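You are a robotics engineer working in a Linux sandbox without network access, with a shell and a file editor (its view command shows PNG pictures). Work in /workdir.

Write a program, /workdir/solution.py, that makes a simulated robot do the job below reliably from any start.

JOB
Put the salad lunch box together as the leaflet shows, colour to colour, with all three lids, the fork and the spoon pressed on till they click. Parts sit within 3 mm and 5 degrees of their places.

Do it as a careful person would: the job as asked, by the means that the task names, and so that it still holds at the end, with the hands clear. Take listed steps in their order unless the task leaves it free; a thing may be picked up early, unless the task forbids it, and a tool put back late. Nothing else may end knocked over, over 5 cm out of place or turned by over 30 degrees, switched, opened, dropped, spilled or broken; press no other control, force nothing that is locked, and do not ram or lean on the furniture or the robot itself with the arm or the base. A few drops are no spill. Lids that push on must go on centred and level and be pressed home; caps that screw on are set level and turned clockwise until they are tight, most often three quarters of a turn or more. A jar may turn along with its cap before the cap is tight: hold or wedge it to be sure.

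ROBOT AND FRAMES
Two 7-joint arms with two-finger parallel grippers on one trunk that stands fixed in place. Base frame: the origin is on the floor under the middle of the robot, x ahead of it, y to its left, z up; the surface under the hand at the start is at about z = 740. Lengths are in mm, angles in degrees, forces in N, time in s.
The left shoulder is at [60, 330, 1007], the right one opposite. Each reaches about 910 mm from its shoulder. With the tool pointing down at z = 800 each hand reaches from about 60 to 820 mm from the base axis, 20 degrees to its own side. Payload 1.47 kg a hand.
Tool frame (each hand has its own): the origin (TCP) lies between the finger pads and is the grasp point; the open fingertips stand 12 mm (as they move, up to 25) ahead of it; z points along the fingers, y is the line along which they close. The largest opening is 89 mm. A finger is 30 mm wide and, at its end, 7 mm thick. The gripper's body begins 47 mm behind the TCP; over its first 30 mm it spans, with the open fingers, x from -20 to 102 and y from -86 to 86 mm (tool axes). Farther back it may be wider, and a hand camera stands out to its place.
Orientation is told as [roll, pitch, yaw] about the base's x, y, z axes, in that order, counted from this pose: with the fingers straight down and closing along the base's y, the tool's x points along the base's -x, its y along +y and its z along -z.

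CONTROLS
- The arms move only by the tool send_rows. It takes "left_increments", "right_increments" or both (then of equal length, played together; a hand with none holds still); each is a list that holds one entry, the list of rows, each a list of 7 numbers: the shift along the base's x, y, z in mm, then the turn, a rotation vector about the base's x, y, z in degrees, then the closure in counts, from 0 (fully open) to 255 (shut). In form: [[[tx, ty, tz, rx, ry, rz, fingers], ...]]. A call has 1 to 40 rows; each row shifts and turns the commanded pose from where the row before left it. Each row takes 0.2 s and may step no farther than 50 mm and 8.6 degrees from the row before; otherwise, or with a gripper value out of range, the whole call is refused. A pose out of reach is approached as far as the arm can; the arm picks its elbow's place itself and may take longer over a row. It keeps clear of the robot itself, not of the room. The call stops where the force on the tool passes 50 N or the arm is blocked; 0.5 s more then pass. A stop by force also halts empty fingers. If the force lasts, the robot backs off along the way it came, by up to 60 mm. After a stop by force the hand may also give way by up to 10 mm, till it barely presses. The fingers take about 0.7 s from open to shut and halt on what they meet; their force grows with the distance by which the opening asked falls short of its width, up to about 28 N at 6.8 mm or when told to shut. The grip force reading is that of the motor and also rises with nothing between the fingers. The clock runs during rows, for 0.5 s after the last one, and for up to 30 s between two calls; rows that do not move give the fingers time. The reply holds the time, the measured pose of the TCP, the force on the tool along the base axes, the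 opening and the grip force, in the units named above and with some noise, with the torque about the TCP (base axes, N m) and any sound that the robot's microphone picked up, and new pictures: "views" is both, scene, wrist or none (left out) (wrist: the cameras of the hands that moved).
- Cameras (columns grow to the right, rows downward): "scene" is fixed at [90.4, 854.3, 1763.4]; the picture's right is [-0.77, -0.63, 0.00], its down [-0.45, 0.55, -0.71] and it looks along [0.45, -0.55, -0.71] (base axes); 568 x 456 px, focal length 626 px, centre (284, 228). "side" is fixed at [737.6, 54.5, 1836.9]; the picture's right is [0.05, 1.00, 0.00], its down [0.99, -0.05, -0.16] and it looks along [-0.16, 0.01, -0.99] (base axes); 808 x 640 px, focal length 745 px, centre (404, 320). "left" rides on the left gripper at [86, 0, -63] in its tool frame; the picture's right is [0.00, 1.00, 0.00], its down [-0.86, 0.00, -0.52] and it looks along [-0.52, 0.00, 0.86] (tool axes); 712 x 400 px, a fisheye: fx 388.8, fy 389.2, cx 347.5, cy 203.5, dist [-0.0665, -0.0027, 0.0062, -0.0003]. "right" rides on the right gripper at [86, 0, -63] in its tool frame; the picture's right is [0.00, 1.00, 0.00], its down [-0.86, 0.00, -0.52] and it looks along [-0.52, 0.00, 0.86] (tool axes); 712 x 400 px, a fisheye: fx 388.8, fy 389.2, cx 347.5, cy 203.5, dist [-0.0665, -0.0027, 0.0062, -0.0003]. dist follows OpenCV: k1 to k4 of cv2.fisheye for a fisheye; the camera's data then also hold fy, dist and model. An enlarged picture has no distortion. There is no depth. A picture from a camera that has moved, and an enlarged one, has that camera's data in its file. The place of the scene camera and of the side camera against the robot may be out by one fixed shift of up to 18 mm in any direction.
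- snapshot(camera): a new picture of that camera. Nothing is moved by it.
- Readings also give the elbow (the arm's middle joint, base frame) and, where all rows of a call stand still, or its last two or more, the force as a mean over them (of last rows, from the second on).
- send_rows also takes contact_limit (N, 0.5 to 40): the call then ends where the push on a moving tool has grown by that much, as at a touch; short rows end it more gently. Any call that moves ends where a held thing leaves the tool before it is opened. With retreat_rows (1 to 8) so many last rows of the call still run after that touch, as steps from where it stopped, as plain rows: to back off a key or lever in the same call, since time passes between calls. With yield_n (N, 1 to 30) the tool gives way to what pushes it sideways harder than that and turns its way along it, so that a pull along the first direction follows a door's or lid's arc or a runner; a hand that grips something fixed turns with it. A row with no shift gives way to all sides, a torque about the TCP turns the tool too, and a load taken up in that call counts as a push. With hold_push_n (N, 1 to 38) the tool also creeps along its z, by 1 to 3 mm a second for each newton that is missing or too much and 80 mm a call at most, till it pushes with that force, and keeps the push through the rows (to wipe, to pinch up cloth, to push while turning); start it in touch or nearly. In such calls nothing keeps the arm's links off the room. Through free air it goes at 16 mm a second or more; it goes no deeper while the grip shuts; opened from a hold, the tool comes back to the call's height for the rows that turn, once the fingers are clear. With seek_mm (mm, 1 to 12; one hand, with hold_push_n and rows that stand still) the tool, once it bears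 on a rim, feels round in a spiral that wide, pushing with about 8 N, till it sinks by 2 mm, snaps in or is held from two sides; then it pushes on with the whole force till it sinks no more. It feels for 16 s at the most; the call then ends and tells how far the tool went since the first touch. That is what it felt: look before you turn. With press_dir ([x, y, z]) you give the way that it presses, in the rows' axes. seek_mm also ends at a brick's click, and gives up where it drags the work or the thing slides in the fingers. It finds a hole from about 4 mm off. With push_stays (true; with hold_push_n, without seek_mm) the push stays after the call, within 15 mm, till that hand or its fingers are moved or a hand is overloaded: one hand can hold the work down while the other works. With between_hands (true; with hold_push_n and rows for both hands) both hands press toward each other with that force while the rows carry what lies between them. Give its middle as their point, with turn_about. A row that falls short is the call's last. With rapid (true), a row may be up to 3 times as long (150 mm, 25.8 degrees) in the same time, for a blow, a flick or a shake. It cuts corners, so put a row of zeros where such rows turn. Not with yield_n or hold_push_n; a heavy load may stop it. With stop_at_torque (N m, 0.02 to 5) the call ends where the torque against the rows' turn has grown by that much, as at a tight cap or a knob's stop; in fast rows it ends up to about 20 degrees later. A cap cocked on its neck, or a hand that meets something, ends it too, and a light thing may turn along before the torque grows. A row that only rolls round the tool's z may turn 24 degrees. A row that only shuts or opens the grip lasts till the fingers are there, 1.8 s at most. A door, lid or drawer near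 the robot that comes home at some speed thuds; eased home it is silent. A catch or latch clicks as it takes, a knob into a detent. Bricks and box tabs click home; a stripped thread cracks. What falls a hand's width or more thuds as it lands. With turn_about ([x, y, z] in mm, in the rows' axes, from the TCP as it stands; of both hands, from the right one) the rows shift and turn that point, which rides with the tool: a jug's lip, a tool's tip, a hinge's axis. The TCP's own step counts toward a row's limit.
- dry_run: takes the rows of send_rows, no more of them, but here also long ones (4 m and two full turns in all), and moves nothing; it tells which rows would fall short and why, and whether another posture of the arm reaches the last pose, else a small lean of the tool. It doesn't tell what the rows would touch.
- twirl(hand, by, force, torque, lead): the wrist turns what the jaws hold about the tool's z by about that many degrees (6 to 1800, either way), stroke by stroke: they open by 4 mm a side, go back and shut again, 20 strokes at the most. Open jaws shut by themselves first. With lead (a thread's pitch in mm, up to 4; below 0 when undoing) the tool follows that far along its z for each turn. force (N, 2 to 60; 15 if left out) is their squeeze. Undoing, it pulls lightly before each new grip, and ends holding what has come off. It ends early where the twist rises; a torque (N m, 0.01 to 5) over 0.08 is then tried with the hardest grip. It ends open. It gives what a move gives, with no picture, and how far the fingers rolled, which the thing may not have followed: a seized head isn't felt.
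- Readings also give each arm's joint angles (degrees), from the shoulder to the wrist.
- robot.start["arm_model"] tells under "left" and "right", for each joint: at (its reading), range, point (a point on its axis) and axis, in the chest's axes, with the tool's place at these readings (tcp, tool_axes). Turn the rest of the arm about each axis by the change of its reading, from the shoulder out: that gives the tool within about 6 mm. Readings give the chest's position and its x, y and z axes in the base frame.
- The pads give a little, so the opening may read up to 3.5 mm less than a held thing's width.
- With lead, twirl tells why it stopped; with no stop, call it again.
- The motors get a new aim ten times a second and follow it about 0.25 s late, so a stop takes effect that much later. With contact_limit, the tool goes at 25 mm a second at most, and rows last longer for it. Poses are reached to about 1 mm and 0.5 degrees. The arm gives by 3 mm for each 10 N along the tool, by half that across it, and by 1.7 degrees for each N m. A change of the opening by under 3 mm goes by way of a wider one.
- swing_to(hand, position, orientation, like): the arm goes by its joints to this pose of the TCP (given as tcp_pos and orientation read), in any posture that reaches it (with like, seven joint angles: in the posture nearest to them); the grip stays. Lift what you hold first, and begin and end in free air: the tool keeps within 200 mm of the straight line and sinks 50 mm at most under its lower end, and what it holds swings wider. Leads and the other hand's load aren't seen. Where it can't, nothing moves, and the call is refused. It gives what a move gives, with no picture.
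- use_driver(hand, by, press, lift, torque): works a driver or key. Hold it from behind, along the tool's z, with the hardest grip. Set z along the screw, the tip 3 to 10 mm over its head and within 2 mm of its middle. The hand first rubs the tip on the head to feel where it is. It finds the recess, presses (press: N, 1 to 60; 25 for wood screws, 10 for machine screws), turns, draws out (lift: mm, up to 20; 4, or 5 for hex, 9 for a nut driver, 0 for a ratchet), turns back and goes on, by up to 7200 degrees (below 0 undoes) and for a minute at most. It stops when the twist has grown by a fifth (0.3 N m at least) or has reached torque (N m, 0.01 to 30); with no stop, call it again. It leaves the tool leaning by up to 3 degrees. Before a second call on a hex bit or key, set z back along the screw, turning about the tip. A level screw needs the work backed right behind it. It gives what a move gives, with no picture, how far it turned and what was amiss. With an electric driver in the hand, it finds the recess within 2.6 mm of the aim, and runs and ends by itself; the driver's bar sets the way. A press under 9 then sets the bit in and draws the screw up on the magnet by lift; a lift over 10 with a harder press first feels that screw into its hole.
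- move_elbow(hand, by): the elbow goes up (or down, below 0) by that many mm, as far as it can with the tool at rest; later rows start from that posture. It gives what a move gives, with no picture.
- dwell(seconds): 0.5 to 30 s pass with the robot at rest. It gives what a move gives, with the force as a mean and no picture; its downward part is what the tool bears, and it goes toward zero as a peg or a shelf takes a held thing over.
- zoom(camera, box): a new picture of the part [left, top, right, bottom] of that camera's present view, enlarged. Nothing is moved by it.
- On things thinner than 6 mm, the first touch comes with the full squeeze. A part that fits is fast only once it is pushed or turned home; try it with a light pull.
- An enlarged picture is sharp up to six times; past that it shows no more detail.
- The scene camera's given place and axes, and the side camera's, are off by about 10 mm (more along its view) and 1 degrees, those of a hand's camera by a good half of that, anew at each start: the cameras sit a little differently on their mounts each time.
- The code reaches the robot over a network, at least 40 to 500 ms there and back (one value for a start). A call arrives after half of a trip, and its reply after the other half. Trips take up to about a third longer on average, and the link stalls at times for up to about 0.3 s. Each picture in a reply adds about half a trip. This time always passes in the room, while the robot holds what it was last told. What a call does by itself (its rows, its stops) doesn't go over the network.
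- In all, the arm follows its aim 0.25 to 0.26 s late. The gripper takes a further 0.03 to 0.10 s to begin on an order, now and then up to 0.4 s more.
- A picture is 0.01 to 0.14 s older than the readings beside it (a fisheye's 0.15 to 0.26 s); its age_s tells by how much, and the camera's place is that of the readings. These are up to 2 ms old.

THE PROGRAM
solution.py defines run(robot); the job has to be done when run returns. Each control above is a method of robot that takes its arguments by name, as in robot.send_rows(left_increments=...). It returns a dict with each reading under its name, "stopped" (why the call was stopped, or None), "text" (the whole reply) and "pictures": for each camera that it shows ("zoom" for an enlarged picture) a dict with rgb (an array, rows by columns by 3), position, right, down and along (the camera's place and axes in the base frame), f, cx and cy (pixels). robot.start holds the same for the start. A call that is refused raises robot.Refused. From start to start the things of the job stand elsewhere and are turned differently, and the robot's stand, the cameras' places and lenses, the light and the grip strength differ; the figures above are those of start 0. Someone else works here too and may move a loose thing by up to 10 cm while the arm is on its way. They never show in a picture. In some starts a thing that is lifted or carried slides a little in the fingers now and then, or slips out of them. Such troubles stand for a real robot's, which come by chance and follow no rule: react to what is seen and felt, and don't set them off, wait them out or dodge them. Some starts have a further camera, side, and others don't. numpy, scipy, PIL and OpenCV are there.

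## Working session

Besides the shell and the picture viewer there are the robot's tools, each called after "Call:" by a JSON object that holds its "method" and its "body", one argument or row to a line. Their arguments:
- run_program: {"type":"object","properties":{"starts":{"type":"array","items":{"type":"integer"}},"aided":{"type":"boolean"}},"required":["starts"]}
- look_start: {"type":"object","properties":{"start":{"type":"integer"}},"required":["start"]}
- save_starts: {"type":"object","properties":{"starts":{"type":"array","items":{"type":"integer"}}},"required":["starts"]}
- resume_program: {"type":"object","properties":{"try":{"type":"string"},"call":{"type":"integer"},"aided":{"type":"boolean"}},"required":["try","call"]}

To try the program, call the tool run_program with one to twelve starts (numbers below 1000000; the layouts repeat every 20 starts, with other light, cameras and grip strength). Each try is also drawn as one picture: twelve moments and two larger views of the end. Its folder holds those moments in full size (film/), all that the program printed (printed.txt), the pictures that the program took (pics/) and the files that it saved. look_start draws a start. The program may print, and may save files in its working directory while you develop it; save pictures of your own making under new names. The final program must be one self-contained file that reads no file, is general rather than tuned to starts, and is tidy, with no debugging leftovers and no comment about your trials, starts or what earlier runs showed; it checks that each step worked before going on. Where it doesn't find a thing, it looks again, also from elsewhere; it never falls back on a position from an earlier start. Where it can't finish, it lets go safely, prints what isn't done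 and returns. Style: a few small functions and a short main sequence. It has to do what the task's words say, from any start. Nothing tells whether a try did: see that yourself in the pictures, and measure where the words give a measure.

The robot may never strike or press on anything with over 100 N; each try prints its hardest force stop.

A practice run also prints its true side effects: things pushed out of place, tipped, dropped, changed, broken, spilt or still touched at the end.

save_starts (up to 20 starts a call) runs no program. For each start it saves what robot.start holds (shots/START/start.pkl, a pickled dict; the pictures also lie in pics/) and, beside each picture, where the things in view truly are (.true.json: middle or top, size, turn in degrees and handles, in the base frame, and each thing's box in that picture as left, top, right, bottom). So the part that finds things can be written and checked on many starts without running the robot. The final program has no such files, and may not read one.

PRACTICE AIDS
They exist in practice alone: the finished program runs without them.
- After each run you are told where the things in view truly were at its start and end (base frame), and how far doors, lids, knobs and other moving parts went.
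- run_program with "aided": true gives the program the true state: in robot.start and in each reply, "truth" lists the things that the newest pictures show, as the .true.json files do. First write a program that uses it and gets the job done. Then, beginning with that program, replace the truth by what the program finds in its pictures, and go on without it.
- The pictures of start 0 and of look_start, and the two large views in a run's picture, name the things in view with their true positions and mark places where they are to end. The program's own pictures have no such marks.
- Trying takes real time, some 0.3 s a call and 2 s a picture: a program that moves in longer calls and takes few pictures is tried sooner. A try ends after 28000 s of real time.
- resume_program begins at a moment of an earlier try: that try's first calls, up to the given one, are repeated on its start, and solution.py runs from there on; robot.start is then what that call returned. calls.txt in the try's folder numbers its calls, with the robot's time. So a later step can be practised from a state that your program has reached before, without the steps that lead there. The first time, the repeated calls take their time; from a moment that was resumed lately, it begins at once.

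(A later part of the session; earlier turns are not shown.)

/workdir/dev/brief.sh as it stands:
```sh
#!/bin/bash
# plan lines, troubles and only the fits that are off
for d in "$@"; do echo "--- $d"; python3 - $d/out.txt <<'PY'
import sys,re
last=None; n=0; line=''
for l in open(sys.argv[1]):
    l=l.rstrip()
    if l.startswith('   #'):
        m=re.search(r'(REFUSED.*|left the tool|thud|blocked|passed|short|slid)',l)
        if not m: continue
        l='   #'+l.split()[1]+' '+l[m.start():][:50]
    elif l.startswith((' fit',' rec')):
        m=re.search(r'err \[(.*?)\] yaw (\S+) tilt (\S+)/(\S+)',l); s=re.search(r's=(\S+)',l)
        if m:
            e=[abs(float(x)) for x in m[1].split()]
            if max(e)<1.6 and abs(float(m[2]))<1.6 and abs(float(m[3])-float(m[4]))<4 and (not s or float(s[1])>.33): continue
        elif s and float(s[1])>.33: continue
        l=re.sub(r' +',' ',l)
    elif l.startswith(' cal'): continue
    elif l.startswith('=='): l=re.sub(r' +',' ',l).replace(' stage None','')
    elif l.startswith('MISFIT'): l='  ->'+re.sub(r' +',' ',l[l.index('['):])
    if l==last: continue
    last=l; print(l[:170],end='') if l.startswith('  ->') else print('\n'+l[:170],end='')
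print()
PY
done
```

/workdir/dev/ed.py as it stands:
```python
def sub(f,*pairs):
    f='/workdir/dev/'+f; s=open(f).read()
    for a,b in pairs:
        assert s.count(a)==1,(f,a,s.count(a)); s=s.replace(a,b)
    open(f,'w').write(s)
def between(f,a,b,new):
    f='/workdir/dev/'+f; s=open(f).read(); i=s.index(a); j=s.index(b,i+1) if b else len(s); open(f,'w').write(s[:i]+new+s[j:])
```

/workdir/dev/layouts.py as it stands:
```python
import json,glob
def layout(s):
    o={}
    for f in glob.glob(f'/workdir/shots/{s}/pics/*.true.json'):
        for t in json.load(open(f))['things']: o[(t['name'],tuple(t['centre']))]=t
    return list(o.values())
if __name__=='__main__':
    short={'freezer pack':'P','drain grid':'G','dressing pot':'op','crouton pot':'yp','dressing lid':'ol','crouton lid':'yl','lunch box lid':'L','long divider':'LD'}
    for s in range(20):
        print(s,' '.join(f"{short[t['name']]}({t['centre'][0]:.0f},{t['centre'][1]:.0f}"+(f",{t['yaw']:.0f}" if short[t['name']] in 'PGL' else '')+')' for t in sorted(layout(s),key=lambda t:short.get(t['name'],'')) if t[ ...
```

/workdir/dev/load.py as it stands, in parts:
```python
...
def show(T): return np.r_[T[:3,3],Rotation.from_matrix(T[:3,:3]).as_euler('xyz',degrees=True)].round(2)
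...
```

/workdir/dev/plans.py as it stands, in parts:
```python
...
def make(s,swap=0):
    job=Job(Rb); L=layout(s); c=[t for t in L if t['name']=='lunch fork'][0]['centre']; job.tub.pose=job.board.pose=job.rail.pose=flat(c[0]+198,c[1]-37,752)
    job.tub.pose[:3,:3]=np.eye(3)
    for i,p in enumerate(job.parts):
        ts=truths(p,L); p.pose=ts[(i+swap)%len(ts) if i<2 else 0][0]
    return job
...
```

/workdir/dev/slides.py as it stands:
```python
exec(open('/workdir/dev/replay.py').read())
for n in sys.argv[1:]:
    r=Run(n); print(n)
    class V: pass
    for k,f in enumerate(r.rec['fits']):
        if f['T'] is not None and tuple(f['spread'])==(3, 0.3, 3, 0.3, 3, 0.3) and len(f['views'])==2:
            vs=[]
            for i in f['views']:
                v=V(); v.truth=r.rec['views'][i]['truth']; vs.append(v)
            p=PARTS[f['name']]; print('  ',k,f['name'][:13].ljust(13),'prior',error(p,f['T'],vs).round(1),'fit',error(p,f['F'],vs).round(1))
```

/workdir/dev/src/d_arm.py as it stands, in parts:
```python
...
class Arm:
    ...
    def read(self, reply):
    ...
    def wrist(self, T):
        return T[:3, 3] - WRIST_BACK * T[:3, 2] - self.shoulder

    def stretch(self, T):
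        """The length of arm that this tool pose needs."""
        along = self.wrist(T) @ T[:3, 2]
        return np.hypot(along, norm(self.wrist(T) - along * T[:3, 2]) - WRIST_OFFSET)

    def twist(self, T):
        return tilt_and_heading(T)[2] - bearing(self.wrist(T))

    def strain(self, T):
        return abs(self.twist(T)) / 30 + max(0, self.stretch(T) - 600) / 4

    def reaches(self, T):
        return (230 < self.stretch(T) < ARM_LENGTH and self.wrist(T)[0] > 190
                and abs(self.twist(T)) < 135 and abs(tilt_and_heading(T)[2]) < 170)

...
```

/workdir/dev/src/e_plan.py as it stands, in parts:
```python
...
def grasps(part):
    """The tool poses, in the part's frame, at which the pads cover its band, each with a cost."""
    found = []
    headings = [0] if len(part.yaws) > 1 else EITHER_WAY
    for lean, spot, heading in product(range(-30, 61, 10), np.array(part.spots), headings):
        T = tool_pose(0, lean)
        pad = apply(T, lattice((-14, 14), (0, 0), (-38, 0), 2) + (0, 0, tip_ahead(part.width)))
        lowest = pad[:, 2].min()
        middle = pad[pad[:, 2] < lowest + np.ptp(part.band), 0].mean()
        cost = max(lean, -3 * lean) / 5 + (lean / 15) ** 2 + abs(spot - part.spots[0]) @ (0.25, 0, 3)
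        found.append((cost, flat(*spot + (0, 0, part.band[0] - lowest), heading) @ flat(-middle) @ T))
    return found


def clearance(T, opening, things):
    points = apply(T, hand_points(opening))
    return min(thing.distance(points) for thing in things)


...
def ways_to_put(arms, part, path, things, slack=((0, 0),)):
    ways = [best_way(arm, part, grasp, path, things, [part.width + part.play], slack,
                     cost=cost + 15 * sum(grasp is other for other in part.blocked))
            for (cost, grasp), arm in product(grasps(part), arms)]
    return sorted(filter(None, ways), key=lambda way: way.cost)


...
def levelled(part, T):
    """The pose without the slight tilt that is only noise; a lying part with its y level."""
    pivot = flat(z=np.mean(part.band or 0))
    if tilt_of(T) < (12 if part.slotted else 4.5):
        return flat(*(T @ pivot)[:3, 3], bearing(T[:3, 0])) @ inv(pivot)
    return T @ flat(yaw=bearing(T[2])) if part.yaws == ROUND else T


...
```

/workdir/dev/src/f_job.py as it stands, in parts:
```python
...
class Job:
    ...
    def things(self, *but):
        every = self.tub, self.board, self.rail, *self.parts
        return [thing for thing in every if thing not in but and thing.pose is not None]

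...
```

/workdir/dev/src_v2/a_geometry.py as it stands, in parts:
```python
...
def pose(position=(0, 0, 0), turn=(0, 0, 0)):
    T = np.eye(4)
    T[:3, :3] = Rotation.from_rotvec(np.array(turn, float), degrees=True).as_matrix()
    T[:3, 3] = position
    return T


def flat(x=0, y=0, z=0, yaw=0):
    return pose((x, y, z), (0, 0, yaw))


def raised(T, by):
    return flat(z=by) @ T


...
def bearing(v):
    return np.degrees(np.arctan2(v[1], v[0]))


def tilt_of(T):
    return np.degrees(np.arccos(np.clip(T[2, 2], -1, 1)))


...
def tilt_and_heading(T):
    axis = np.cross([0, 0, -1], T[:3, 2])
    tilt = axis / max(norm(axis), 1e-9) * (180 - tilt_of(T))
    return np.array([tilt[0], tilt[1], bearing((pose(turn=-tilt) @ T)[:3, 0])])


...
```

Call:
{"method": "run_program", "body": {
  "starts": [2,25,31,39,21,33],
  "aided": true
}}

```text
start 2: the program ran to its end; ended at 914 s after 617 calls; force stops 0; side effects: none; picture: runs/015_start2/film.png
truly, at the start (base frame, mm): freezer pack middle [702.0, 282.0, 761.0], turned 0.0 degrees; freezer pack middle [702.0, 364.0, 761.0], turned 0.0 degrees; drain grid middle [539.0, 474.0, 765.0], turned -19.0 degrees; long divider middle [679.0, -50.0, 778.0], turned -90.0 degrees; short divider middle [667.0, 477.0, 778.0], turned 0.0 degrees; dressing pot middle [710.0, 432.0, 774.0], turned -167.0 degrees; crouton pot middle [428.0, 159.0, 762.0], turned -81.0 degrees; dressing lid middle [388.0, 43.0, 747.0], turned -38.0 degrees; crouton lid middle [484.0, 293.0, 759.0], turned 159.0 degrees; lunch box lid middle [623.0, -281.0, 767.0], turned 146.0 degrees; lunch fork middle [479.0, 149.0, 764.0], turned -90.0 degrees; lunch spoon middle [479.0, -31.0, 764.0], turned -90.0 degrees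; lunch board middle [617.0, 112.0, 759.0], turned -90.0 degrees; lunch tub middle [677.0, 112.0, 785.0], turned -90.0 degrees
truly, at the end (base frame, mm): freezer pack middle [644.0, 153.0, 765.0], turned -90.0 degrees; freezer pack middle [712.0, 153.0, 765.0], turned -90.0 degrees; drain grid middle [678.0, 154.0, 787.0], turned -90.0 degrees; long divider middle [677.0, 83.0, 782.0], turned -90.0 degrees; short divider middle [678.0, 44.0, 782.0], turned 180.0 degrees; dressing pot middle [638.0, 44.0, 778.0], turned 134.0 degrees; crouton pot middle [717.0, 44.0, 778.0], turned -101.0 degrees; dressing lid middle [638.0, 44.0, 797.0], turned -45.0 degrees; crouton lid middle [717.0, 44.0, 797.0], turned 117.0 degrees; lunch box lid middle [678.0, 112.0, 827.0], turned -90.0 degrees; lunch fork middle [632.0, 105.0, 833.0], turned -90.0 degrees; lunch spoon middle [724.0, 104.0, 833.0], turned -90.0 degrees; red striped towel middle [605.0, 732.0, 759.0], its own corners [[580.0, 819.0, 753.0], [514.0, 699.0, 741.0], [592.0, 623.0, 742.0], [779.0, 771.0, 742.0]], 31% lying open; green napkin middle [350.0, 783.0, 760.0], its own corners [[371.0, 768.0, 740.0], [333.0, 662.0, 741.0], [396.0, 743.0, 751.0], [332.0, 927.0, 741.0]], 18% lying open

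start 25: the program ran to its end; ended at 1101 s after 628 calls; force stops 0; side effects: none; picture: runs/015_start25/film.png
truly, at the start (base frame, mm): freezer pack middle [702.0, 132.0, 761.0], turned 0.0 degrees; freezer pack middle [736.0, 249.0, 761.0], turned 78.0 degrees; drain grid middle [488.0, 284.0, 765.0], turned -49.0 degrees; long divider middle [679.0, -200.0, 778.0], turned -90.0 degrees; short divider middle [667.0, 327.0, 778.0], turned 0.0 degrees; dressing pot middle [545.0, -134.0, 774.0], turned 112.0 degrees; crouton pot middle [551.0, 72.0, 774.0], turned 7.0 degrees; dressing lid middle [417.0, -155.0, 747.0], turned -178.0 degrees; crouton lid middle [390.0, 51.0, 747.0], turned 109.0 degrees; lunch box lid middle [641.0, -444.0, 767.0], turned 170.0 degrees; lunch fork middle [479.0, -1.0, 764.0], turned -90.0 degrees; lunch spoon middle [479.0, -181.0, 764.0], turned -90.0 degrees; lunch board middle [617.0, -38.0, 759.0], turned -90.0 degrees; lunch tub middle [677.0, -38.0, 785.0], turned -90.0 degrees
truly, at the end (base frame, mm): freezer pack middle [711.0, 4.0, 765.0], turned -90.0 degrees; freezer pack middle [644.0, 5.0, 765.0], turned -90.0 degrees; drain grid middle [679.0, 6.0, 787.0], turned -90.0 degrees; long divider middle [678.0, -67.0, 782.0], turned -90.0 degrees; short divider middle [678.0, -105.0, 782.0], turned 0.0 degrees; dressing pot middle [638.0, -105.0, 778.0], turned 142.0 degrees; crouton pot middle [718.0, -105.0, 778.0], turned -9.0 degrees; dressing lid middle [638.0, -105.0, 797.0], turned -146.0 degrees; crouton lid middle [718.0, -105.0, 797.0], turned 103.0 degrees; lunch box lid middle [678.0, -38.0, 827.0], turned -90.0 degrees; lunch fork middle [632.0, -45.0, 833.0], turned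 -90.0 degrees; lunch spoon middle [724.0, -45.0, 833.0], turned -90.0 degrees; red striped towel middle [605.0, 582.0, 759.0], its own corners [[580.0, 669.0, 753.0], [514.0, 549.0, 741.0], [592.0, 473.0, 742.0], [778.0, 621.0, 742.0]], 31% lying open; green napkin middle [350.0, 633.0, 760.0], its own corners [[371.0, 618.0, 740.0], [333.0, 512.0, 741.0], [396.0, 593.0, 751.0], [332.0, 777.0, 741.0]], 18% lying open

start 31: the program ran to its end; ended at 1201 s after 863 calls; force stops 0; side effects: none; picture: runs/015_start31/film.png
truly, at the start (base frame, mm): freezer pack middle [490.0, 229.0, 759.0], turned -9.0 degrees; freezer pack middle [764.0, 302.0, 761.0], turned -92.0 degrees; drain grid middle [554.0, 343.0, 765.0], turned -94.0 degrees; long divider middle [729.0, -150.0, 778.0], turned -90.0 degrees; short divider middle [717.0, 377.0, 778.0], turned 0.0 degrees; dressing pot middle [634.0, 188.0, 774.0], turned -65.0 degrees; crouton pot middle [596.0, -221.0, 774.0], turned 123.0 degrees; dressing lid middle [460.0, -198.0, 747.0], turned -29.0 degrees; crouton lid middle [439.0, -42.0, 747.0], turned 93.0 degrees; lunch box lid middle [727.0, -393.0, 767.0], turned -80.0 degrees; lunch fork middle [529.0, 49.0, 764.0], turned -90.0 degrees; lunch spoon middle [529.0, -131.0, 764.0], turned -90.0 degrees; lunch board middle [667.0, 12.0, 759.0], turned -90.0 degrees; lunch tub middle [727.0, 12.0, 785.0], turned -90.0 degrees
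truly, at the end (base frame, mm): freezer pack middle [761.0, 53.0, 765.0], turned -90.0 degrees; freezer pack middle [693.0, 52.0, 765.0], turned -90.0 degrees; drain grid middle [727.0, 53.0, 787.0], turned 90.0 degrees; long divider middle [727.0, -18.0, 782.0], turned -90.0 degrees; short divider middle [663.0, 288.0, 753.0], turned 152.0 degrees; dressing pot middle [690.0, -56.0, 778.0], turned -83.0 degrees; crouton pot middle [768.0, -56.0, 778.0], turned 155.0 degrees; dressing lid middle [690.0, -56.0, 797.0], turned -1.0 degrees; crouton lid middle [768.0, -56.0, 797.0], turned 108.0 degrees; lunch box lid middle [727.0, -393.0, 767.0], turned -80.0 degrees; lunch fork middle [529.0, 49.0, 764.0], turned -90.0 degrees; lunch spoon middle [529.0, -131.0, 764.0], turned -90.0 degrees; red striped towel middle [655.0, 631.0, 759.0], its own corners [[630.0, 719.0, 753.0], [564.0, 599.0, 741.0], [642.0, 523.0, 742.0], [828.0, 671.0, 742.0]], 31% lying open; green napkin middle [400.0, 683.0, 760.0], its own corners [[421.0, 668.0, 740.0], [383.0, 562.0, 741.0], [446.0, 643.0, 751.0], [382.0, 827.0, 741.0]], 18% lying open

start 39: the program ran to its end; ended at 708 s after 378 calls; force stops 0; side effects: none; picture: runs/015_start39/film.png
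truly, at the start (base frame, mm): freezer pack middle [634.0, 215.0, 761.0], turned -179.0 degrees; freezer pack middle [671.0, 299.0, 761.0], turned -161.0 degrees; drain grid middle [477.0, 395.0, 765.0], turned 70.0 degrees; long divider middle [679.0, -100.0, 778.0], turned -90.0 degrees; short divider middle [667.0, 427.0, 778.0], turned 0.0 degrees; dressing pot middle [401.0, 206.0, 761.0], turned -84.0 degrees; crouton pot middle [540.0, 77.0, 774.0], turned -32.0 degrees; dressing lid middle [401.0, 133.0, 747.0], turned 162.0 degrees; crouton lid middle [406.0, -81.0, 747.0], turned -67.0 degrees; lunch box lid middle [598.0, -326.0, 767.0], turned 162.0 degrees; lunch fork middle [479.0, 99.0, 764.0], turned -90.0 degrees; lunch spoon middle [479.0, -81.0, 764.0], turned -90.0 degrees; lunch board middle [617.0, 62.0, 759.0], turned -90.0 degrees; lunch tub middle [677.0, 62.0, 785.0], turned -90.0 degrees
truly, at the end (base frame, mm): freezer pack middle [643.0, 104.0, 765.0], turned 90.0 degrees; freezer pack middle [712.0, 104.0, 765.0], turned 90.0 degrees; drain grid middle [677.0, 106.0, 787.0], turned -90.0 degrees; long divider middle [679.0, -100.0, 778.0], turned -90.0 degrees; short divider middle [667.0, 427.0, 778.0], turned 0.0 degrees; dressing pot middle [401.0, 206.0, 761.0], turned -84.0 degrees; crouton pot middle [716.0, -5.0, 778.0], turned -50.0 degrees; dressing lid middle [401.0, 133.0, 747.0], turned 162.0 degrees; crouton lid middle [406.0, -81.0, 747.0], turned -67.0 degrees; lunch box lid middle [598.0, -326.0, 767.0], turned 162.0 degrees; lunch fork middle [479.0, 99.0, 764.0], turned -90.0 degrees; lunch spoon middle [479.0, -81.0, 764.0], turned -90.0 degrees; red striped towel middle [605.0, 682.0, 759.0], its own corners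 [[580.0, 769.0, 753.0], [514.0, 649.0, 741.0], [592.0, 573.0, 742.0], [778.0, 721.0, 742.0]], 31% lying open; green napkin middle [350.0, 733.0, 760.0], its own corners [[371.0, 718.0, 740.0], [333.0, 612.0, 741.0], [396.0, 693.0, 751.0], [332.0, 877.0, 741.0]], 18% lying open

start 21: the program ran to its end; ended at 964 s after 635 calls; force stops 0; side effects: none; picture: runs/015_start21/film.png
truly, at the start (base frame, mm): freezer pack middle [702.0, 282.0, 761.0], turned 0.0 degrees; freezer pack middle [644.0, 366.0, 761.0], turned 161.0 degrees; drain grid middle [445.0, 333.0, 765.0], turned 103.0 degrees; long divider middle [679.0, -49.0, 778.0], turned -90.0 degrees; short divider middle [667.0, 477.0, 778.0], turned 0.0 degrees; dressing pot middle [546.0, 507.0, 774.0], turned -35.0 degrees; crouton pot middle [393.0, 148.0, 762.0], turned 65.0 degrees; dressing lid middle [384.0, -51.0, 747.0], turned -84.0 degrees; crouton lid middle [542.0, 169.0, 759.0], turned 75.0 degrees; lunch box lid middle [642.0, -208.0, 767.0], turned 0.0 degrees; lunch fork middle [479.0, 149.0, 764.0], turned -90.0 degrees; lunch spoon middle [479.0, -30.0, 764.0], turned -90.0 degrees; lunch board middle [617.0, 112.0, 759.0], turned -90.0 degrees; lunch tub middle [677.0, 112.0, 785.0], turned -90.0 degrees
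truly, at the end (base frame, mm): freezer pack middle [644.0, 154.0, 765.0], turned -89.0 degrees; freezer pack middle [711.0, 153.0, 765.0], turned 90.0 degrees; drain grid middle [678.0, 156.0, 787.0], turned 90.0 degrees; long divider middle [678.0, 84.0, 782.0], turned -90.0 degrees; short divider middle [677.0, 46.0, 782.0], turned -180.0 degrees; dressing pot middle [637.0, 45.0, 778.0], turned -102.0 degrees; crouton pot middle [717.0, 45.0, 778.0], turned 44.0 degrees; dressing lid middle [637.0, 45.0, 797.0], turned -76.0 degrees; crouton lid middle [717.0, 45.0, 797.0], turned 48.0 degrees; lunch box lid middle [678.0, 113.0, 827.0], turned -90.0 degrees; lunch fork middle [632.0, 105.0, 833.0], turned -90.0 degrees; lunch spoon middle [723.0, 105.0, 833.0], turned -91.0 degrees; red striped towel middle [605.0, 732.0, 759.0], its own corners [[579.0, 819.0, 753.0], [514.0, 699.0, 741.0], [592.0, 623.0, 742.0], [778.0, 772.0, 742.0]], 31% lying open; green napkin middle [349.0, 783.0, 760.0], its own corners [[371.0, 768.0, 740.0], [333.0, 663.0, 741.0], [396.0, 743.0, 751.0], [332.0, 927.0, 741.0]], 18% lying open

start 33: the program ran to its end; ended at 1223 s after 743 calls; force stops 0; side effects: none; picture: runs/015_start33/film.png
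truly, at the start (base frame, mm): freezer pack middle [752.0, 132.0, 761.0], turned 0.0 degrees; freezer pack middle [733.0, 223.0, 761.0], turned -14.0 degrees; drain grid middle [570.0, 286.0, 765.0], turned 38.0 degrees; long divider middle [729.0, -200.0, 778.0], turned -90.0 degrees; short divider middle [717.0, 327.0, 778.0], turned 0.0 degrees; dressing pot middle [606.0, 133.0, 774.0], turned 25.0 degrees; crouton pot middle [450.0, 45.0, 762.0], turned -61.0 degrees; dressing lid middle [452.0, -54.0, 747.0], turned -139.0 degrees; crouton lid middle [592.0, -389.0, 759.0], turned 152.0 degrees; lunch box lid middle [725.0, -369.0, 767.0], turned 91.0 degrees; lunch fork middle [529.0, -1.0, 764.0], turned -90.0 degrees; lunch spoon middle [529.0, -181.0, 764.0], turned -90.0 degrees; lunch board middle [667.0, -38.0, 759.0], turned -90.0 degrees; lunch tub middle [727.0, -38.0, 785.0], turned -90.0 degrees
truly, at the end (base frame, mm): freezer pack middle [763.0, 3.0, 765.0], turned 90.0 degrees; freezer pack middle [695.0, 3.0, 765.0], turned -90.0 degrees; drain grid middle [729.0, 5.0, 787.0], turned -90.0 degrees; long divider middle [729.0, -67.0, 782.0], turned -90.0 degrees; short divider middle [729.0, -106.0, 782.0], turned 0.0 degrees; dressing pot middle [689.0, -105.0, 778.0], turned 7.0 degrees; crouton pot middle [769.0, -105.0, 778.0], turned -60.0 degrees; dressing lid middle [689.0, -105.0, 797.0], turned -130.0 degrees; crouton lid middle [769.0, -105.0, 797.0], turned -157.0 degrees; lunch box lid middle [729.0, -38.0, 827.0], turned -90.0 degrees; lunch fork middle [683.0, -45.0, 833.0], turned -90.0 degrees; lunch spoon middle [775.0, -45.0, 833.0], turned -90.0 degrees; red striped towel middle [655.0, 581.0, 759.0], its own corners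 [[630.0, 669.0, 753.0], [564.0, 549.0, 741.0], [642.0, 473.0, 742.0], [828.0, 621.0, 742.0]], 31% lying open; green napkin middle [400.0, 633.0, 760.0], its own corners [[421.0, 618.0, 740.0], [383.0, 512.0, 741.0], [446.0, 593.0, 751.0], [382.0, 777.0, 741.0]], 18% lying open
```

```bash
cd /workdir/dev; ./brief.sh ../runs/015_start{31,39} | cut -c1-130 | grep -v "^ rec.*None" | uniq; for s in 2 25 21 33; do ./brief.sh ../runs/015_start$s | cut -c1-130 | grep -vE "^== (freezer|drain|crouton|dressing|long|short).*(False|True)$"; done
```

```text
--- ../runs/015_start31

 rec0 tub [730. 14. 761. -3. 2. -0.] err [4.2 4.3 8.5] yaw -0.4 tilt 3.6/0 1.4s
 rec12 fork [529. 50. 758. -2. -0. -90.] err [-0.3 1.2 -1.7] yaw -0.0 tilt 1.8/0 0.6s
== freezer pack left cost 23 lean 10 put [ 4. 10. 0. 180.]  ->[ 0.7 -0.2 0.3] False
== push freezer pack 5 [-10.4 -38.6]
== freezer pack left cost 34 lean 10 put [ 5. -5. 0. 180.]  ->[ 1.2 -0.1 0.3] False
== drain grid left cost 19 lean 20 put [ 0. 0. 0. 180.]  ->[0.9 0.3 0.1] False
== crouton pot right cost 17 lean 20 put [ 0. 0. 0. 45.]  ->[0.3 0.2 0. ] False
== dressing pot left cost 12 lean 20 put [ 0. 0. 0. -30.]  ->[0.1 0.6 0. ] False
== crouton lid right cost 27 lean 20 put [ 0. 0. 0. 45.]  ->[ 1. -0.3 0. ] True
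== dressing lid right cost 9 lean 0 put [ 0. 0. 0. 45.]  ->[ 1. -0.2 0. ] True
== long divider right cost 10 lean 20 put [0. 0. 0. 0.]
 fit64 long divider v[100] s=0.48 d=[-0.1 0.6 -0.1 0. -0.1 -0. ] err [-0.1 2.1 -0.1] yaw -0.2 tilt 0.1/3
 fit65 long divider v[101] s=0.44 d=[ 4.4 0. -0. 0. -0. -0.1] err [ 4.3 2.1 -0.1] yaw -0.3 tilt 0.1/3
 fit68 long divider v[104, 105, 106] s=0.57 d=[-2.1 0.2 0.3 0.3 -0. -0.1] err [-1.6 0.6 0.1] yaw -0.1 tilt 0.3/0  ->[0.2 0.3 0.1] 
== short divider left cost 34 lean 40 put [ 0. 0. 0. 180.]
   #483 thud | stopped in row 10 (left hand): the held thi
the short divider is not in the hand
the short divider is not to be seen
Stopped: the short divider is not in its place. Not done: short divider, box lid, spoon, fork
--- ../runs/015_start39

 rec0 tub [672. 61. 746. -4. -1. -0.] err [-6.3 1. -6.1] yaw -0.4 tilt 4.5/0 2.2s
== freezer pack left cost 16 lean 0 put [ 4. 10. 0. 180.]  ->[1.4 0.1 0. ] False
== push freezer pack 5 [28.3 28.3]
== push freezer pack 5 [38.6 10.4]
== freezer pack left cost 24 lean 0 put [ 8. -5. 0. 180.]  ->[ 0.5 -0.1 0.1] False
== drain grid left cost 7 lean 0 put [ 0. 0. 0. 180.]  ->[1. 0.2 0.1] False
== crouton pot left cost 11 lean 20 put [ 0. 0. 0. -45.]  ->[0.6 0.2 0. ] False
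there is no way to take the dressing pot
Stopped: the dressing pot is not in its place. Not done: dressing pot, crouton lid, dressing lid, long divider, short divider, box
--- ../runs/015_start2

 rec0 tub [672. 120. 755. -0. 1. 1.] err [-4.6 7.8 3.3] yaw 0.7 tilt 0.8/0 1.6s
== long divider right cost 10 lean 20 put [0. 0. 0. 0.]
 fit63 long divider v[97] s=0.50 d=[ 8.5 1. -0. -0. -0. 0. ] err [ 8.3 2.2 -0. ] yaw 0.1 tilt 0.0/3
 fit64 long divider v[98] s=0.51 d=[-0.9 0.1 -0. -0. 0. 0. ] err [ 7.4 2.3 -0. ] yaw 0.1 tilt 0.0/3
 fit67 long divider v[101, 102, 103] s=0.54 d=[-3.3 0.5 0.2 0.3 0.2 -0.1] err [-3.4 0. -0.1] yaw 0.0 tilt 0.3/0  ->[0.1 0.2 0.1] F
 rec69 short divider [662. 477. 752. 5. 1. 90.] err [-2.5 -0.2 -0.1] yaw -0.0 tilt 5.0/0 0.1s
== short divider left cost 18 lean 20 put [ 0. 0. 0. 180.]
 fit74 short divider v[111, 112, 113] s=0.48 d=[ 1.8 0.1 0.7 -0.1 -0.5 -0.2] err [-0. 2.3 0.4] yaw -0.2 tilt 0.5/0  ->[0.1 0.7 0.3
== box lid right cost 20 lean 30 put [0. 0. 0. 0.]
 fit80 tub v[119, 120] s=0.29 d=[ 0.1 -0.4 0. 0. 0. -0. ] err [ 0.1 -0.5 -0.3] yaw 0.1 tilt 0.0/0
 fit82 tub v[121, 122, 123] s=0.21 d=[ 0.2 0.4 0. -0. -0. 0. ] err [-0.7 -0. -0.3] yaw 0.1 tilt 0.0/0  ->[0.7 0.1 0. ] True
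== spoon left cost 20 lean 0 put [0. 4. 0. 0.]  ->[ 0.2 -0.6 0.2] True
== fork left cost 8 lean 0 put [0. 0. 0. 0.]
 fit93 fork v[139, 140] s=0.33 d=[-0.6 0.2 0.1 -0. 0.9 0.2] err [-0.2 0. -1.3] yaw -0.1 tilt 1.1/0
 fit95 fork v[141, 142, 143] s=0.59 d=[-0.2 -0.5 -1.5 0.3 1. 0.3] err [-0.4 -0.5 -1.7] yaw 0.3 tilt 1.0/0  ->[ 0.1 -1.5 0.4] True
--- ../runs/015_start25

 rec0 tub [673. -37. 749. -1. -1. -1.] err [-4. 1.2 -2.7] yaw -0.8 tilt 1.1/0 1.6s
== push freezer pack 5 [-34.6 -20. ]
== long divider right cost 3 lean 0 put [0. 0. 0. 0.]
 fit64 long divider v[100] s=0.45 d=[-2.4 0.5 0. 0.1 0.1 0. ] err [-2.5 1.6 0.4] yaw -0.1 tilt 0.2/3
 fit65 long divider v[101] s=0.42 d=[ 2.2 -0.1 -0. -0. -0. -0.1] err [-0.3 1.6 0.3] yaw -0.2 tilt 0.1/3  ->[0.3 0.8 0. ] False
== box lid right cost 6 lean 10 put [0. 0. 0. 0.]
 fit81 tub v[122, 123] s=0.22 d=[-0.2 0.4 0. 0. -0. -0.1] err [ 0.2 0. -0.4] yaw -0.1 tilt 0.0/0
 fit83 tub v[124, 125, 126] s=0.20 d=[ 0.2 -0.2 0. 0. -0. 0. ] err [-0.6 -0.2 -0.4] yaw -0.1 tilt 0.0/0  ->[0.4 0.3 0.1] True
== spoon right cost 21 lean 20 put [0. 0. 0. 0.]  ->[ 0.5 -0.9 0. ] True
 rec91 fork [478. -1. 758. -1. 1. -90.] err [-0.5 0. -2. ] yaw -0.1 tilt 1.0/0 0.2s
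== fork right cost 7 lean 0 put [0. 0. 0. 0.]
 fit92 fork v[140] s=0.46 d=[ 0.6 0.4 -0.1 -0. 0.1 -0.1] err [-0.2 -0.6 -2.1] yaw -0.2 tilt 0.1/0
 fit93 fork v[141] s=0.41 d=[-0. 0.2 -0. 0. 0.1 -0. ] err [ 0. -0.6 -2.1] yaw -0.2 tilt 0.3/0
 fit94 fork v[142, 143] s=0.35 d=[-0.8 0.1 0.4 -0. -0.3 -0.2] err [ 0.4 0.6 -2.2] yaw -0.0 tilt 0.3/1
 fit96 fork v[144, 145, 146] s=0.58 d=[-0. -0.1 -1.8 0.1 0.9 -0.2] err [-0.4 -0.7 -1.8] yaw -0.4 tilt 0.9/0  ->[ 0.1 -1.7 0.2] Tru
--- ../runs/015_start21

 rec0 tub [676. 109. 749. 0. 0. -0.] err [-1.4 -3.2 -2.8] yaw -0.4 tilt 0.3/0 2.1s
== long divider right cost 11 lean 20 put [0. 0. 0. 0.]
 fit69 long divider v[103, 104, 105] s=0.41 d=[ 1.1 0.9 -4.5 2. -0.1 -0. ] err [ 0.3 0.4 -4.8] yaw -0.1 tilt 2.0/0  ->[ 0.7 -4.5 0
 rec71 short divider [663. 477. 752. 5. 0. 90.] err [-2.1 0.2 0. ] yaw -0.1 tilt 4.8/0 0.3s
== box lid left cost 68 lean 30 put [0. 0. 0. 0.]
 fit82 tub v[121, 122] s=0.26 d=[-0.1 0.3 -0. 0. -0. 0. ] err [ 0.1 0.8 -0.3] yaw -0.1 tilt 0.0/0
 fit84 tub v[123, 124, 125] s=0.20 d=[ 0.2 -0.1 0. -0. 0. 0. ] err [ 0.3 0.6 -0.3] yaw -0.1 tilt 0.0/0  ->[0.3 0.5 0. ] True
== spoon left cost 20 lean 0 put [0. 4. 0. 0.]  ->[ 0.4 -0.9 0.4] True
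== fork left cost 8 lean 0 put [0. 0. 0. 0.]
 fit95 fork v[141, 142] s=0.38 d=[-0.6 -0. -0.4 -0. 0.7 0. ] err [-0.1 0.3 -1.6] yaw -0.1 tilt 0.6/1  ->[ 0.3 -0.8 0.3] True
--- ../runs/015_start33

 rec0 tub [732. -35. 739. 0. 0. 0.] err [ 4.6 2.8 -12.7] yaw 0.1 tilt 0.2/0 2.7s
 rec9 short divider [725. 326. 752. -9. 0. 90.] err [ 4.3 -0.7 -0.2] yaw -0.1 tilt 9.1/0 0.4s
 rec12 fork [530. -1. 759. 5. 0. -90.] err [ 0.5 0.1 -0.6] yaw -0.4 tilt 5.3/0 0.3s
== freezer pack left cost 41 lean 20 put [ 4. 10. 0. 180.]
 fit15 freezer pack v[28] s=0.04 d=[ 0.9 2.9 -0. -0. -0. 0.6] err [63.1 14.6 0.5] yaw 1.4 tilt 0.1/0
the freezer pack is no longer where it was
== crouton pot left cost 25 lean 40 put [ 0. 0. 0. -30.]
   #261 short by 10.0 mm and 0.0 degrees)
   #262 short by 7.0 mm and 0.0 degrees)
   #263 REFUSED it found no way there; nothing moved
   #264 REFUSED it found no way there; nothing moved
== set down crouton pot left lean 40 [450. 45. 740. -0. -0. -36.]
it found no way there; nothing moved
== crouton pot left cost 25 lean 40 put [ 0. 0. 0. -30.]
   #292 short by 27.0 mm and 0.0 degrees)
   #293 short by 8.0 mm and 0.0 degrees)
   #294 REFUSED it found no way there; nothing moved
   #295 REFUSED it found no way there; nothing moved
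== set down crouton pot left lean 40 [450. 45. 740. -0. -0. -34.]
it found no way there; nothing moved
== long divider right cost 6 lean 10 put [0. 0. 0. 0.]
 fit76 long divider v[116, 117, 118] s=0.41 d=[-0.7 0.6 -3.1 1.7 0. -0. ] err [ 0.1 -0.7 -3.3] yaw 0.2 tilt 1.7/0  ->[ 0.6 -3.1 0.
== short divider left cost 46 lean 50 put [ 0. 0. 0. 180.]
 fit83 short divider v[126, 127, 128] s=0.36 d=[ 2.1 -0. 0.9 -2.2 -0.6 -0. ] err [-1.2 2.1 0.7] yaw 0.2 tilt 2.3/0  ->[2. 0.8 0. ]
== box lid right cost 19 lean 20 put [0. 0. 0. 0.]
 fit89 tub v[134, 135] s=0.27 d=[-0.4 -0.2 0. 0. -0. 0. ] err [-0.5 0.4 -0.2] yaw 0.2 tilt 0.0/0
 fit91 tub v[136, 137, 138] s=0.22 d=[ 0.2 0.1 0. -0. 0. 0. ] err [-0.3 -0.5 -0.2] yaw 0.3 tilt 0.0/0  ->[ 0.6 -0. 0.1] True
== spoon right cost 35 lean 30 put [1. 8. 0. 0.]
 fit94 spoon v[143] s=0.56 d=[ 1.5 -0.1 0.1 -0. -0.1 0. ] err [-0.2 -1.7 0.1] yaw -0.1 tilt 0.0/0  ->[0.8 0.1 0.1] False
== push spoon 20 [0 0]  ->[ 0.4 -0.9 0.1] True
== fork right cost 11 lean 10 put [0. 0. 0. 0.]  ->[ 0.5 -0.5 0.1] True
```

View /workdir/runs/015_start33/film.png

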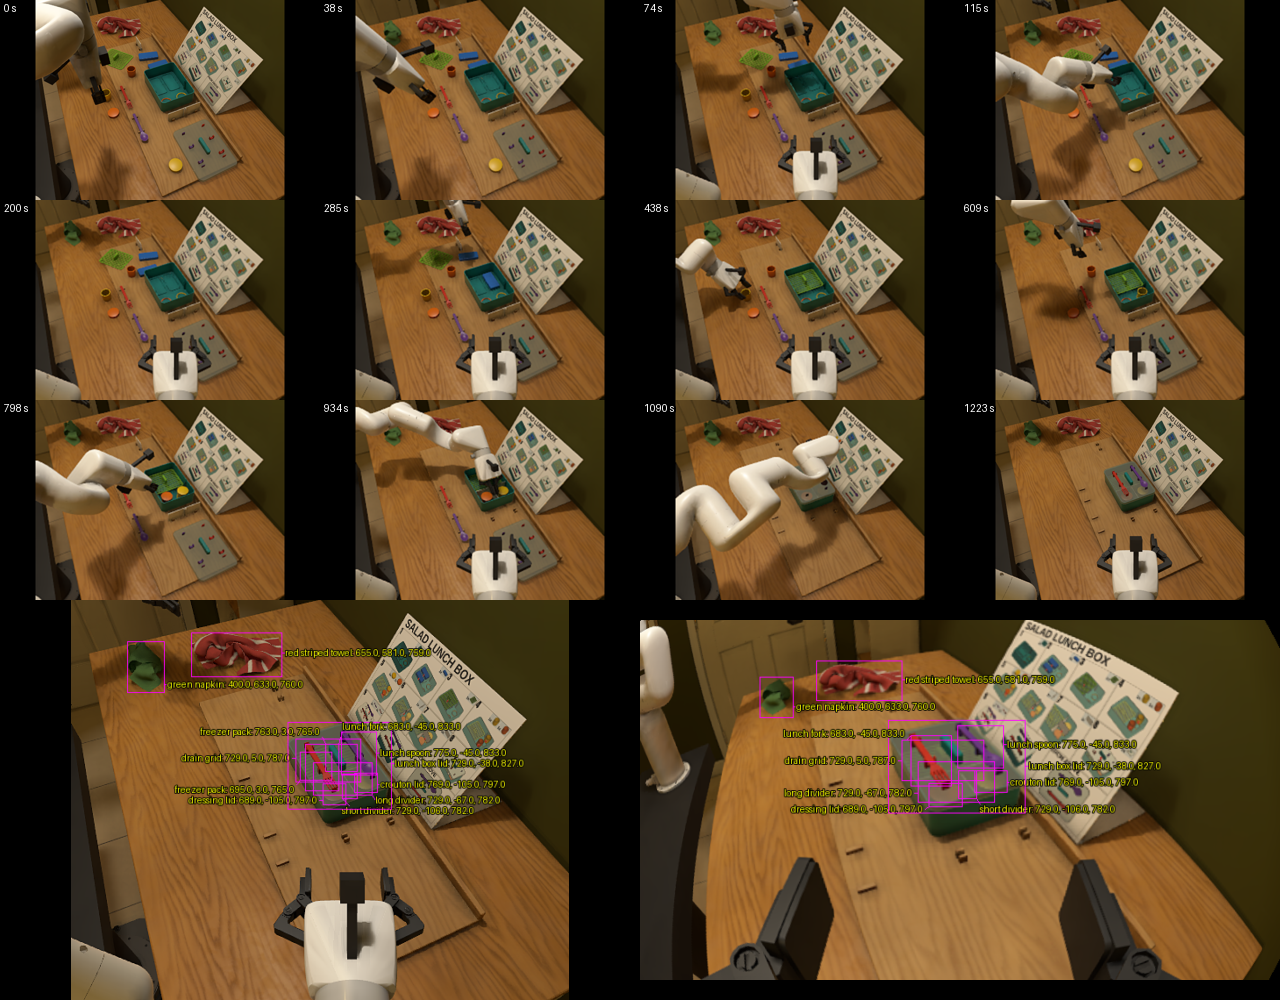

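```bash
cd /workdir/runs; grep -E "^   # (47[7-9]|48[0-4]) " 015_start31/out.txt | cut -c1-330; echo; grep -E "^   # (47[8-9]|48[0-1]) " 014_start29/out.txt | cut -c1-300; grep -E "^   # (51[5-7]|64[2-4]) " 014_start6/out.txt | cut -c1-300; echo; grep -E "^   # (25[0-1]|259|26[0-6]) " 015_start33/out.txt | cut -c1-400
```

```text
   # 478 send l 734.0 [718.9, 370.7, 845.8] [-0.2, 40.0, -90.2] F [0.17, -0.14, -0.11] M [0.04, -0.02, 0.02] w 24.8 0.0 q [20, 52, -18, 69, -27, 69, 109]  
   # 479 send l 735.2 [717.3, 369.8, 845.9] [-0.2, 40.0, -90.2] F [-0.01, 0.07, -0.13] M [0.01, 0.02, -0.01] w 24.8 0.0 q [20, 52, -18, 70, -27, 69, 110]  
   # 480 send l 738.2 [717.0, 369.8, 818.3] [0.1, 40.5, -90.5] F [-0.02, 0.04, -0.03] M [0.02, 0.01, 0.01] w 24.8 0.0 q [20, 54, -18, 71, -28, 66, 112] {'contact_limit': 4} 
   # 481 send l 739.6 [717.0, 369.6, 817.5] [0.1, 40.5, -90.5] F [-0.07, -0.03, -0.05] M [0.05, 0.03, -0.02] w 3.3 24.8 q [20, 54, -18, 71, -28, 66, 112]  
   # 482 send l 742.0 [717.1, 370.0, 926.3] [0.1, 40.5, -90.5] F [-0.6, 0.2, 0.2] M [-0.02, 0.01, 0.0] w 3.3 24.1 q [21, 46, -20, 66, -27, 76, 105]  
   # 483 send l 744.6 [720.4, 246.6, 926.6] [-13.6, 10.0, -144.4] F [-0.1, -0.2, -0.4] M [0.03, 0.0, 0.01] w 0.0 20.7 q [14, 47, -2, 55, -16, 82, 52]  heard: thud | stopped in row 10 (left hand): the held thing left the tool; the commanded pose is now the measured one
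   # 484 send l 745.8 [720.5, 247.1, 926.7] [-13.6, 10.1, -144.4] F [-0.19, 0.12, -0.08] M [-0.01, 0.02, -0.01] w 6.0 0.1 q [14, 47, -2, 55, -16, 82, 52]  

   # 478 send l 702.0 [716.5, 370.4, 846.5] [-0.1, 40.1, -90.1] F [0.36, -0.28, 0.18] M [0.0, 0.0, -0.02] w 24.7 0.0 q [20, 51, -18, 70, -28, 69, 110]  
   # 479 send l 705.0 [716.7, 370.0, 817.7] [-0.2, 40.1, -90.1] F [-0.23, -0.01, 0.19] M [-0.02, -0.04, -0.02] w 24.7 0.1 q [20, 54, -18, 70, -28, 66, 111] {'contact_limit': 4} 
   # 480 send l 706.4 [716.7, 370.0, 817.8] [-0.1, 40.1, -90.1] F [-0.1, 0.0, -0.14] M [-0.02, 0.0, 0.03] w 2.9 22.8 q [20, 54, -18, 70, -28, 66, 111]  
   # 481 send l 709.2 [717.1, 370.6, 926.5] [-0.2, 40.1, -90.1] F [0.7, 0.7, 0.2] M [0.0, 0.0, 0.01] w 0.0 21.6 q [21, 47, -19, 65, -27, 76, 104]  stopped in row 9 (left hand): the held thing left the tool; the commanded pose is now the measured one
   # 515 send r 729.1 [705.9, -223.6, 789.4] [0.1, -0.3, -111.5] F [0.31, -0.07, 0.4] M [-0.05, 0.04, 0.02] w 14.0 27.1 q [7, 48, 4, 77, -4, 56, -57]  
   # 516 send r 731.4 [706.1, -222.9, 899.9] [-0.3, -0.2, -111.5] F [0.6, -0.4, -1.8] M [0.0, -0.03, 0.03] w 14.0 27.5 q [7, 41, 4, 69, -3, 70, -58]  
   # 517 send r 733.4 [628.7, -227.6, 899.6] [0.2, 0.0, -153.4] F [0.6, -0.2, 0.3] M [0.03, -0.02, 0.0] w 0.0 22.8 q [14, 24, -4, 96, 2, 60, -18]  heard: thud | stopped in row 8 (right hand): the held thing left the tool; the commanded pose is now the measured one
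   # 642 send r 943.1 [408.7, -248.9, 778.3] [-0.2, 50.0, -89.8] F [-0.34, 0.22, 1.7] M [0.02, -0.02, 0.03] w 36.1 0.1 q [-25, 15, 13, 144, 60, 55, -153] {'contact_limit': 4} 
   # 643 send r 944.5 [408.7, -249.6, 778.7] [-0.1, 50.1, -89.8] F [-1.1, -0.34, 4.2] M [-0.02, 0.13, 0.07] w 13.8 27.9 q [-25, 15, 13, 144, 60, 55, -153]  
   # 644 send r 947.2 [405.3, -247.0, 897.6] [-0.1, 50.0, -89.8] F [0.2, -0.4, 0.1] M [-0.01, 0.0, -0.01] w 0.0 21.1 q [-25, -7, 12, 145, 54, 70, -137]  stopped in row 9 (right hand): the held thing left the tool; the commanded pose is now the measured one

   # 250 send l 423.6 [488.6, 120.1, 992.3] [20.9, 13.9, 149.1] F [0.3, 0.22, -0.2] M [-0.01, -0.03, -0.03] w 89.1 0.0 q [10, -5, 6, 123, 29, 58, -32]  
   # 251 swin l 425.6 [444.9, 48.4, 939.9] [0.1, 40.0, 142.1] F [0.5, -0.9, -0.4] M [0.03, -0.01, -0.03] w 89.1 0.1 q [11, -13, 34, 150, 55, 2, -46]  
   # 259 send l 439.5 [444.7, 49.5, 797.6] [-0.1, 40.0, 143.9] F [-0.18, 0.18, 0.34] M [0.03, 0.03, 0.05] w 44.0 28.1 q [79, 18, -37, 134, 155, 9, -144]  
   # 260 send l 442.5 [444.0, 49.4, 918.2] [-0.2, 40.0, 143.6] F [0.5, -0.4, 0.1] M [-0.04, -0.03, -0.01] w 44.0 27.7 q [123, -9, -72, 137, 109, -17, -104]  
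   # 261 send l 444.8 [619.2, -35.2, 915.1] [0.2, 39.9, 147.2] F [0.0, 0.1, 0.4] M [0.0, 0.02, 0.04] w 44.0 27.9 q [175, -70, -92, 82, 80, -63, -128]  left hand out of reach, approached as far as the arm can: row 7 (row 7: joint 1 at its end (1 is at the shoulder); short by 10.0 mm and 0.0 degrees)
   # 262 send l 445.9 [620.6, -33.2, 920.6] [0.1, 40.1, 147.3] F [-0.9, 0.5, 0.4] M [-0.02, -0.01, 0.0] w 44.0 27.7 q [175, -68, -93, 82, 81, -62, -128]  left hand out of reach, approached as far as the arm can: row 2 (row 2: joint 1 at its end (1 is at the shoulder); short by 7.0 mm and 0.0 degrees)
   # 263 swing_to REFUSED it found no way there; nothing moved
   # 264 swing_to REFUSED it found no way there; nothing moved
   # 265 send l 449.2 [443.6, 47.8, 917.0] [0.1, 39.9, 144.1] F [-0.43, -0.14, -0.32] M [0.01, -0.02, -0.02] w 44.0 28.0 q [148, -64, -77, 138, 76, -69, -98]  
   # 266 send l 454.3 [444.1, 50.4, 817.9] [0.0, 40.2, 144.0] F [0.02, 0.01, 0.0] M [0.0, 0.01, 0.04] w 44.0 27.8 q [152, -70, -95, 144, 56, -68, -87] {'contact_limit': 4} 
```

```bash
cd /workdir/dev; cat > t4.py <<'E'
exec(open('/workdir/dev/plans.py').read())
import re
job=make(19); D=[]
for f in glob.glob('/workdir/runs/01[45]_*/out.txt'):
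    for l in open(f):
        m=re.match(r'   # \d+ swin (.) \S+ (\[.*?\]) (\[.*?\]).* q (\[.*?\])',l)
        if m:
            a=job.arms[m[1]=='r']; T=pose(eval(m[2])); T[:3,:3]=Rotation.from_euler('xyz',eval(m[3]),degrees=True).as_matrix()*(-1,1,-1)
            w=a.wrist(T); u=w/norm(w); up=np.array([0,0,1])-u*u[2]; up/=norm(up); c=min(1,a.stretch(T)/660); fo=u*c-up*np.sqrt(1-c*c)
            D.append([a.stretch(T),np.degrees(np.arccos(fo@T[:3,2])),np.degrees(np.arccos(u@T[:3,2])),*eval(m[4])])
D=np.array(D); print(len(D))
for lo in range(220,660,40):
    d=D[(D[:,0]>lo)&(D[:,0]<=lo+40)]
    if len(d): print(lo,len(d),'q4',d[:,6].mean().round(),'q6 min',abs(d[:,8]).min(),'q6-ang(u,z)',np.percentile(d[:,8]-d[:,2],[5,50,95]).round())
r=pickle.load(open('/workdir/runs/015_start39/rec.pkl','rb')); f=[f for f in r['fits'] if f['name']=='dressing pot'][-1]; print(show(f['F']),f['F'][:3,2])
for p in job.parts[:4]: p.pose=p.place
p=job.parts[4]; p.pose=levelled(p,f['F']); th=job.things(p)
for c,g in grasps(p)[-4:]:
    for yaw in (0,180):
        T=p.pose@flat(yaw=yaw)@g; a=job.arms[0]; print(round(180-tilt_of(g)),yaw,round(180-tilt_of(T)),a.reaches(T),a.stretch(T).round(),a.twist(T).round(),a.wrist(T)[0].round(),round(clearance(T,52,th),1))
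E
python3 t4.py; python3 slides.py 015_start{2,21,25,31,33,39} | sed 's/  */ /g' | awk '/^015/ || /prior \[ ?[-0-9.]+ [-0-9.]+ [2-9]\./'
```

```text
1417
260 6 q4 149.0 q6 min 2.0 q6-ang(u,z) [-69. -64. -54.]
300 86 q4 140.0 q6 min 1.0 q6-ang(u,z) [-69. -59. -22.]
340 379 q4 136.0 q6 min 0.0 q6-ang(u,z) [-68. -58. -45.]
380 127 q4 124.0 q6 min 4.0 q6-ang(u,z) [-66. -54. -12.]
420 102 q4 116.0 q6 min 7.0 q6-ang(u,z) [-56. -49. -13.]
460 240 q4 107.0 q6 min 10.0 q6-ang(u,z) [-51. -48. -13.]
500 113 q4 96.0 q6 min 16.0 q6-ang(u,z) [-46. -44. -41.]
540 156 q4 83.0 q6 min 25.0 q6-ang(u,z) [-41. -38. -36.]
580 198 q4 68.0 q6 min 37.0 q6-ang(u,z) [-36. -33. -29.]
620 10 q4 52.0 q6 min 58.0 q6-ang(u,z) [-28. -27. -22.]
[ 423.15  206.52  760.77   57.21   85.76 -120.86] [-1.   -0.03  0.04]
30 0 118 False 324.0 58.0 88.0 -147.6
30 180 58 False 151.0 -125.0 99.0 -30.8
40 0 128 False 367.0 51.0 112.0 -181.8
40 180 48 False 151.0 -132.0 125.0 -10.3
50 0 138 False 410.0 44.0 142.0 -210.1
50 180 38 False 156.0 -139.0 158.0 4.0
60 0 148 False 451.0 38.0 178.0 -231.1
60 180 28 False 171.0 -145.0 196.0 4.5
015_start2
015_start21
 81 box lid prior [ 0.3 0.8 3.8 -0.2 0.3] fit [ 0.2 0.1 0.4 -0.2 0.6]
015_start25
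015_start31
 16 freezer pack prior [-0.1 -0.5 2.3 0.1 0.1] fit [ 0.4 -0. -0.4 0.4 0.4]
015_start33
015_start39
```

```bash
cd /workdir/dev; python3 - <<'E'
from ed import *
sub('src/e_plan.py',("product(range(-30, 61, 10), np.array(part.spots), headings)","product(range(-30, 81 if part.rolls else 61, 10), np.array(part.spots), headings)"))
sub('src/d_arm.py',("return abs(self.twist(T)) / 30 + max(0, self.stretch(T) - 600) / 4","return abs(self.twist(T)) / 30 + max(0, self.stretch(T) - 600, 340 - self.stretch(T)) / 4"))
E
cat > t4.py <<'E'
exec(open('/workdir/dev/plans.py').read())
job=make(19)
r=pickle.load(open('/workdir/runs/015_start39/rec.pkl','rb')); f=[f for f in r['fits'] if f['name']=='dressing pot'][-1]
for p in job.parts[:4]: p.pose=p.place
p=job.parts[4]; p.pose=levelled(p,f['F']); th=job.things(p)
for c,g in grasps(p)[-3:]:
    for a in job.arms:
        T=p.pose@flat(yaw=180)@g; print(a.name,round(180-tilt_of(g)),round(180-tilt_of(T)),a.reaches(T),a.reaches(raised(T,100)),a.stretch(T).round(),a.twist(T).round(),tilt_and_heading(T)[2].round(),a.wrist(T)[0].round(),round(clearance(T,52,th),1))
for y in (300,200,0): print([(w.arm.name,round(180-tilt_of(w.grasp)),round(w.cost),round(bearing(w.offset[:,0]))) for w in ways_to_put(job.arms,p,[flat(420,y,740)],th) if tilt_of(w.grasp)<125])
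E
python3 t4.py
```

```text
left 60 28 False False 171.0 -145.0 -178.0 196.0 4.5
right 60 28 False False 492.0 -248.0 -178.0 196.0 4.5
left 70 18 False False 198.0 -150.0 -178.0 238.0 3.4
right 70 18 False False 508.0 -244.0 -178.0 238.0 3.4
left 80 8 False False 235.0 -154.0 -178.0 284.0 4.3
right 80 8 False False 529.0 -240.0 -178.0 284.0 4.3
[('right', 60, 29, 60), ('left', 60, 33, -90), ('right', 70, 37, 60), ('left', 70, 40, 75), ('right', 80, 47, 60), ('left', 80, 51, 75)]
[('right', 60, 29, 60), ('left', 60, 32, 60), ('right', 70, 37, 45), ('left', 70, 41, -105), ('right', 80, 49, 60), ('left', 80, 51, -90)]
[('left', 60, 32, -105), ('right', 60, 32, 105), ('left', 70, 40, 45), ('right', 70, 40, -45), ('right', 80, 52, -60), ('left', 80, 65, -60)]
```

```bash
cd /workdir/dev; python3 - <<'E'
import pickle,numpy as np
s=pickle.load(open('/workdir/shots/0/start.pkl','rb')); m=s['arm_model']['left']
print(type(m), m.keys() if isinstance(m,dict) else ''); 
for k,v in m.items():
    if isinstance(v,list) and isinstance(v[0],dict):
        for j in v: print(j)
    else: print(k,v)
E
```

```text
<class 'dict'> dict_keys(['at', 'range', 'point', 'axis', 'slides', 'tcp', 'tool_axes'])
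at [61.31, -31.17, -23.57, 121.33, -11.95, 87.73, -138.7]
range [[-175.0, 175.0], [-116.0, 118.0], [-175.0, 175.0], [-3.0, 181.0], [-175.0, 175.0], [-95.0, 178.0], [-175.0, 175.0]]
point [[60.0, 330.0, 0.0], [60.0, 330.0, 0.0], [-12.8, 463.0, 250.7], [25.4, 437.0, 275.6], [295.2, 221.1, 337.8], [295.2, 221.1, 337.8], [352.3, 170.9, 240.8]]
axis [[0.0, 0.0, -1.0], [0.8772, 0.4801, 0.0], [0.2485, -0.4541, -0.8556], [0.6398, 0.7401, -0.207], [-0.7504, 0.6598, 0.0396], [0.6603, 0.751, 0.0], [-0.0001, 0.0, 1.0]]
slides [False, False, False, False, False, False, False]
tcp [352.3, 170.9, 91.0]
tool_axes [[-1.0, 0.0005, -0.0001], [0.0005, 1.0, 0.0], [0.0001, 0.0, -1.0]]
```

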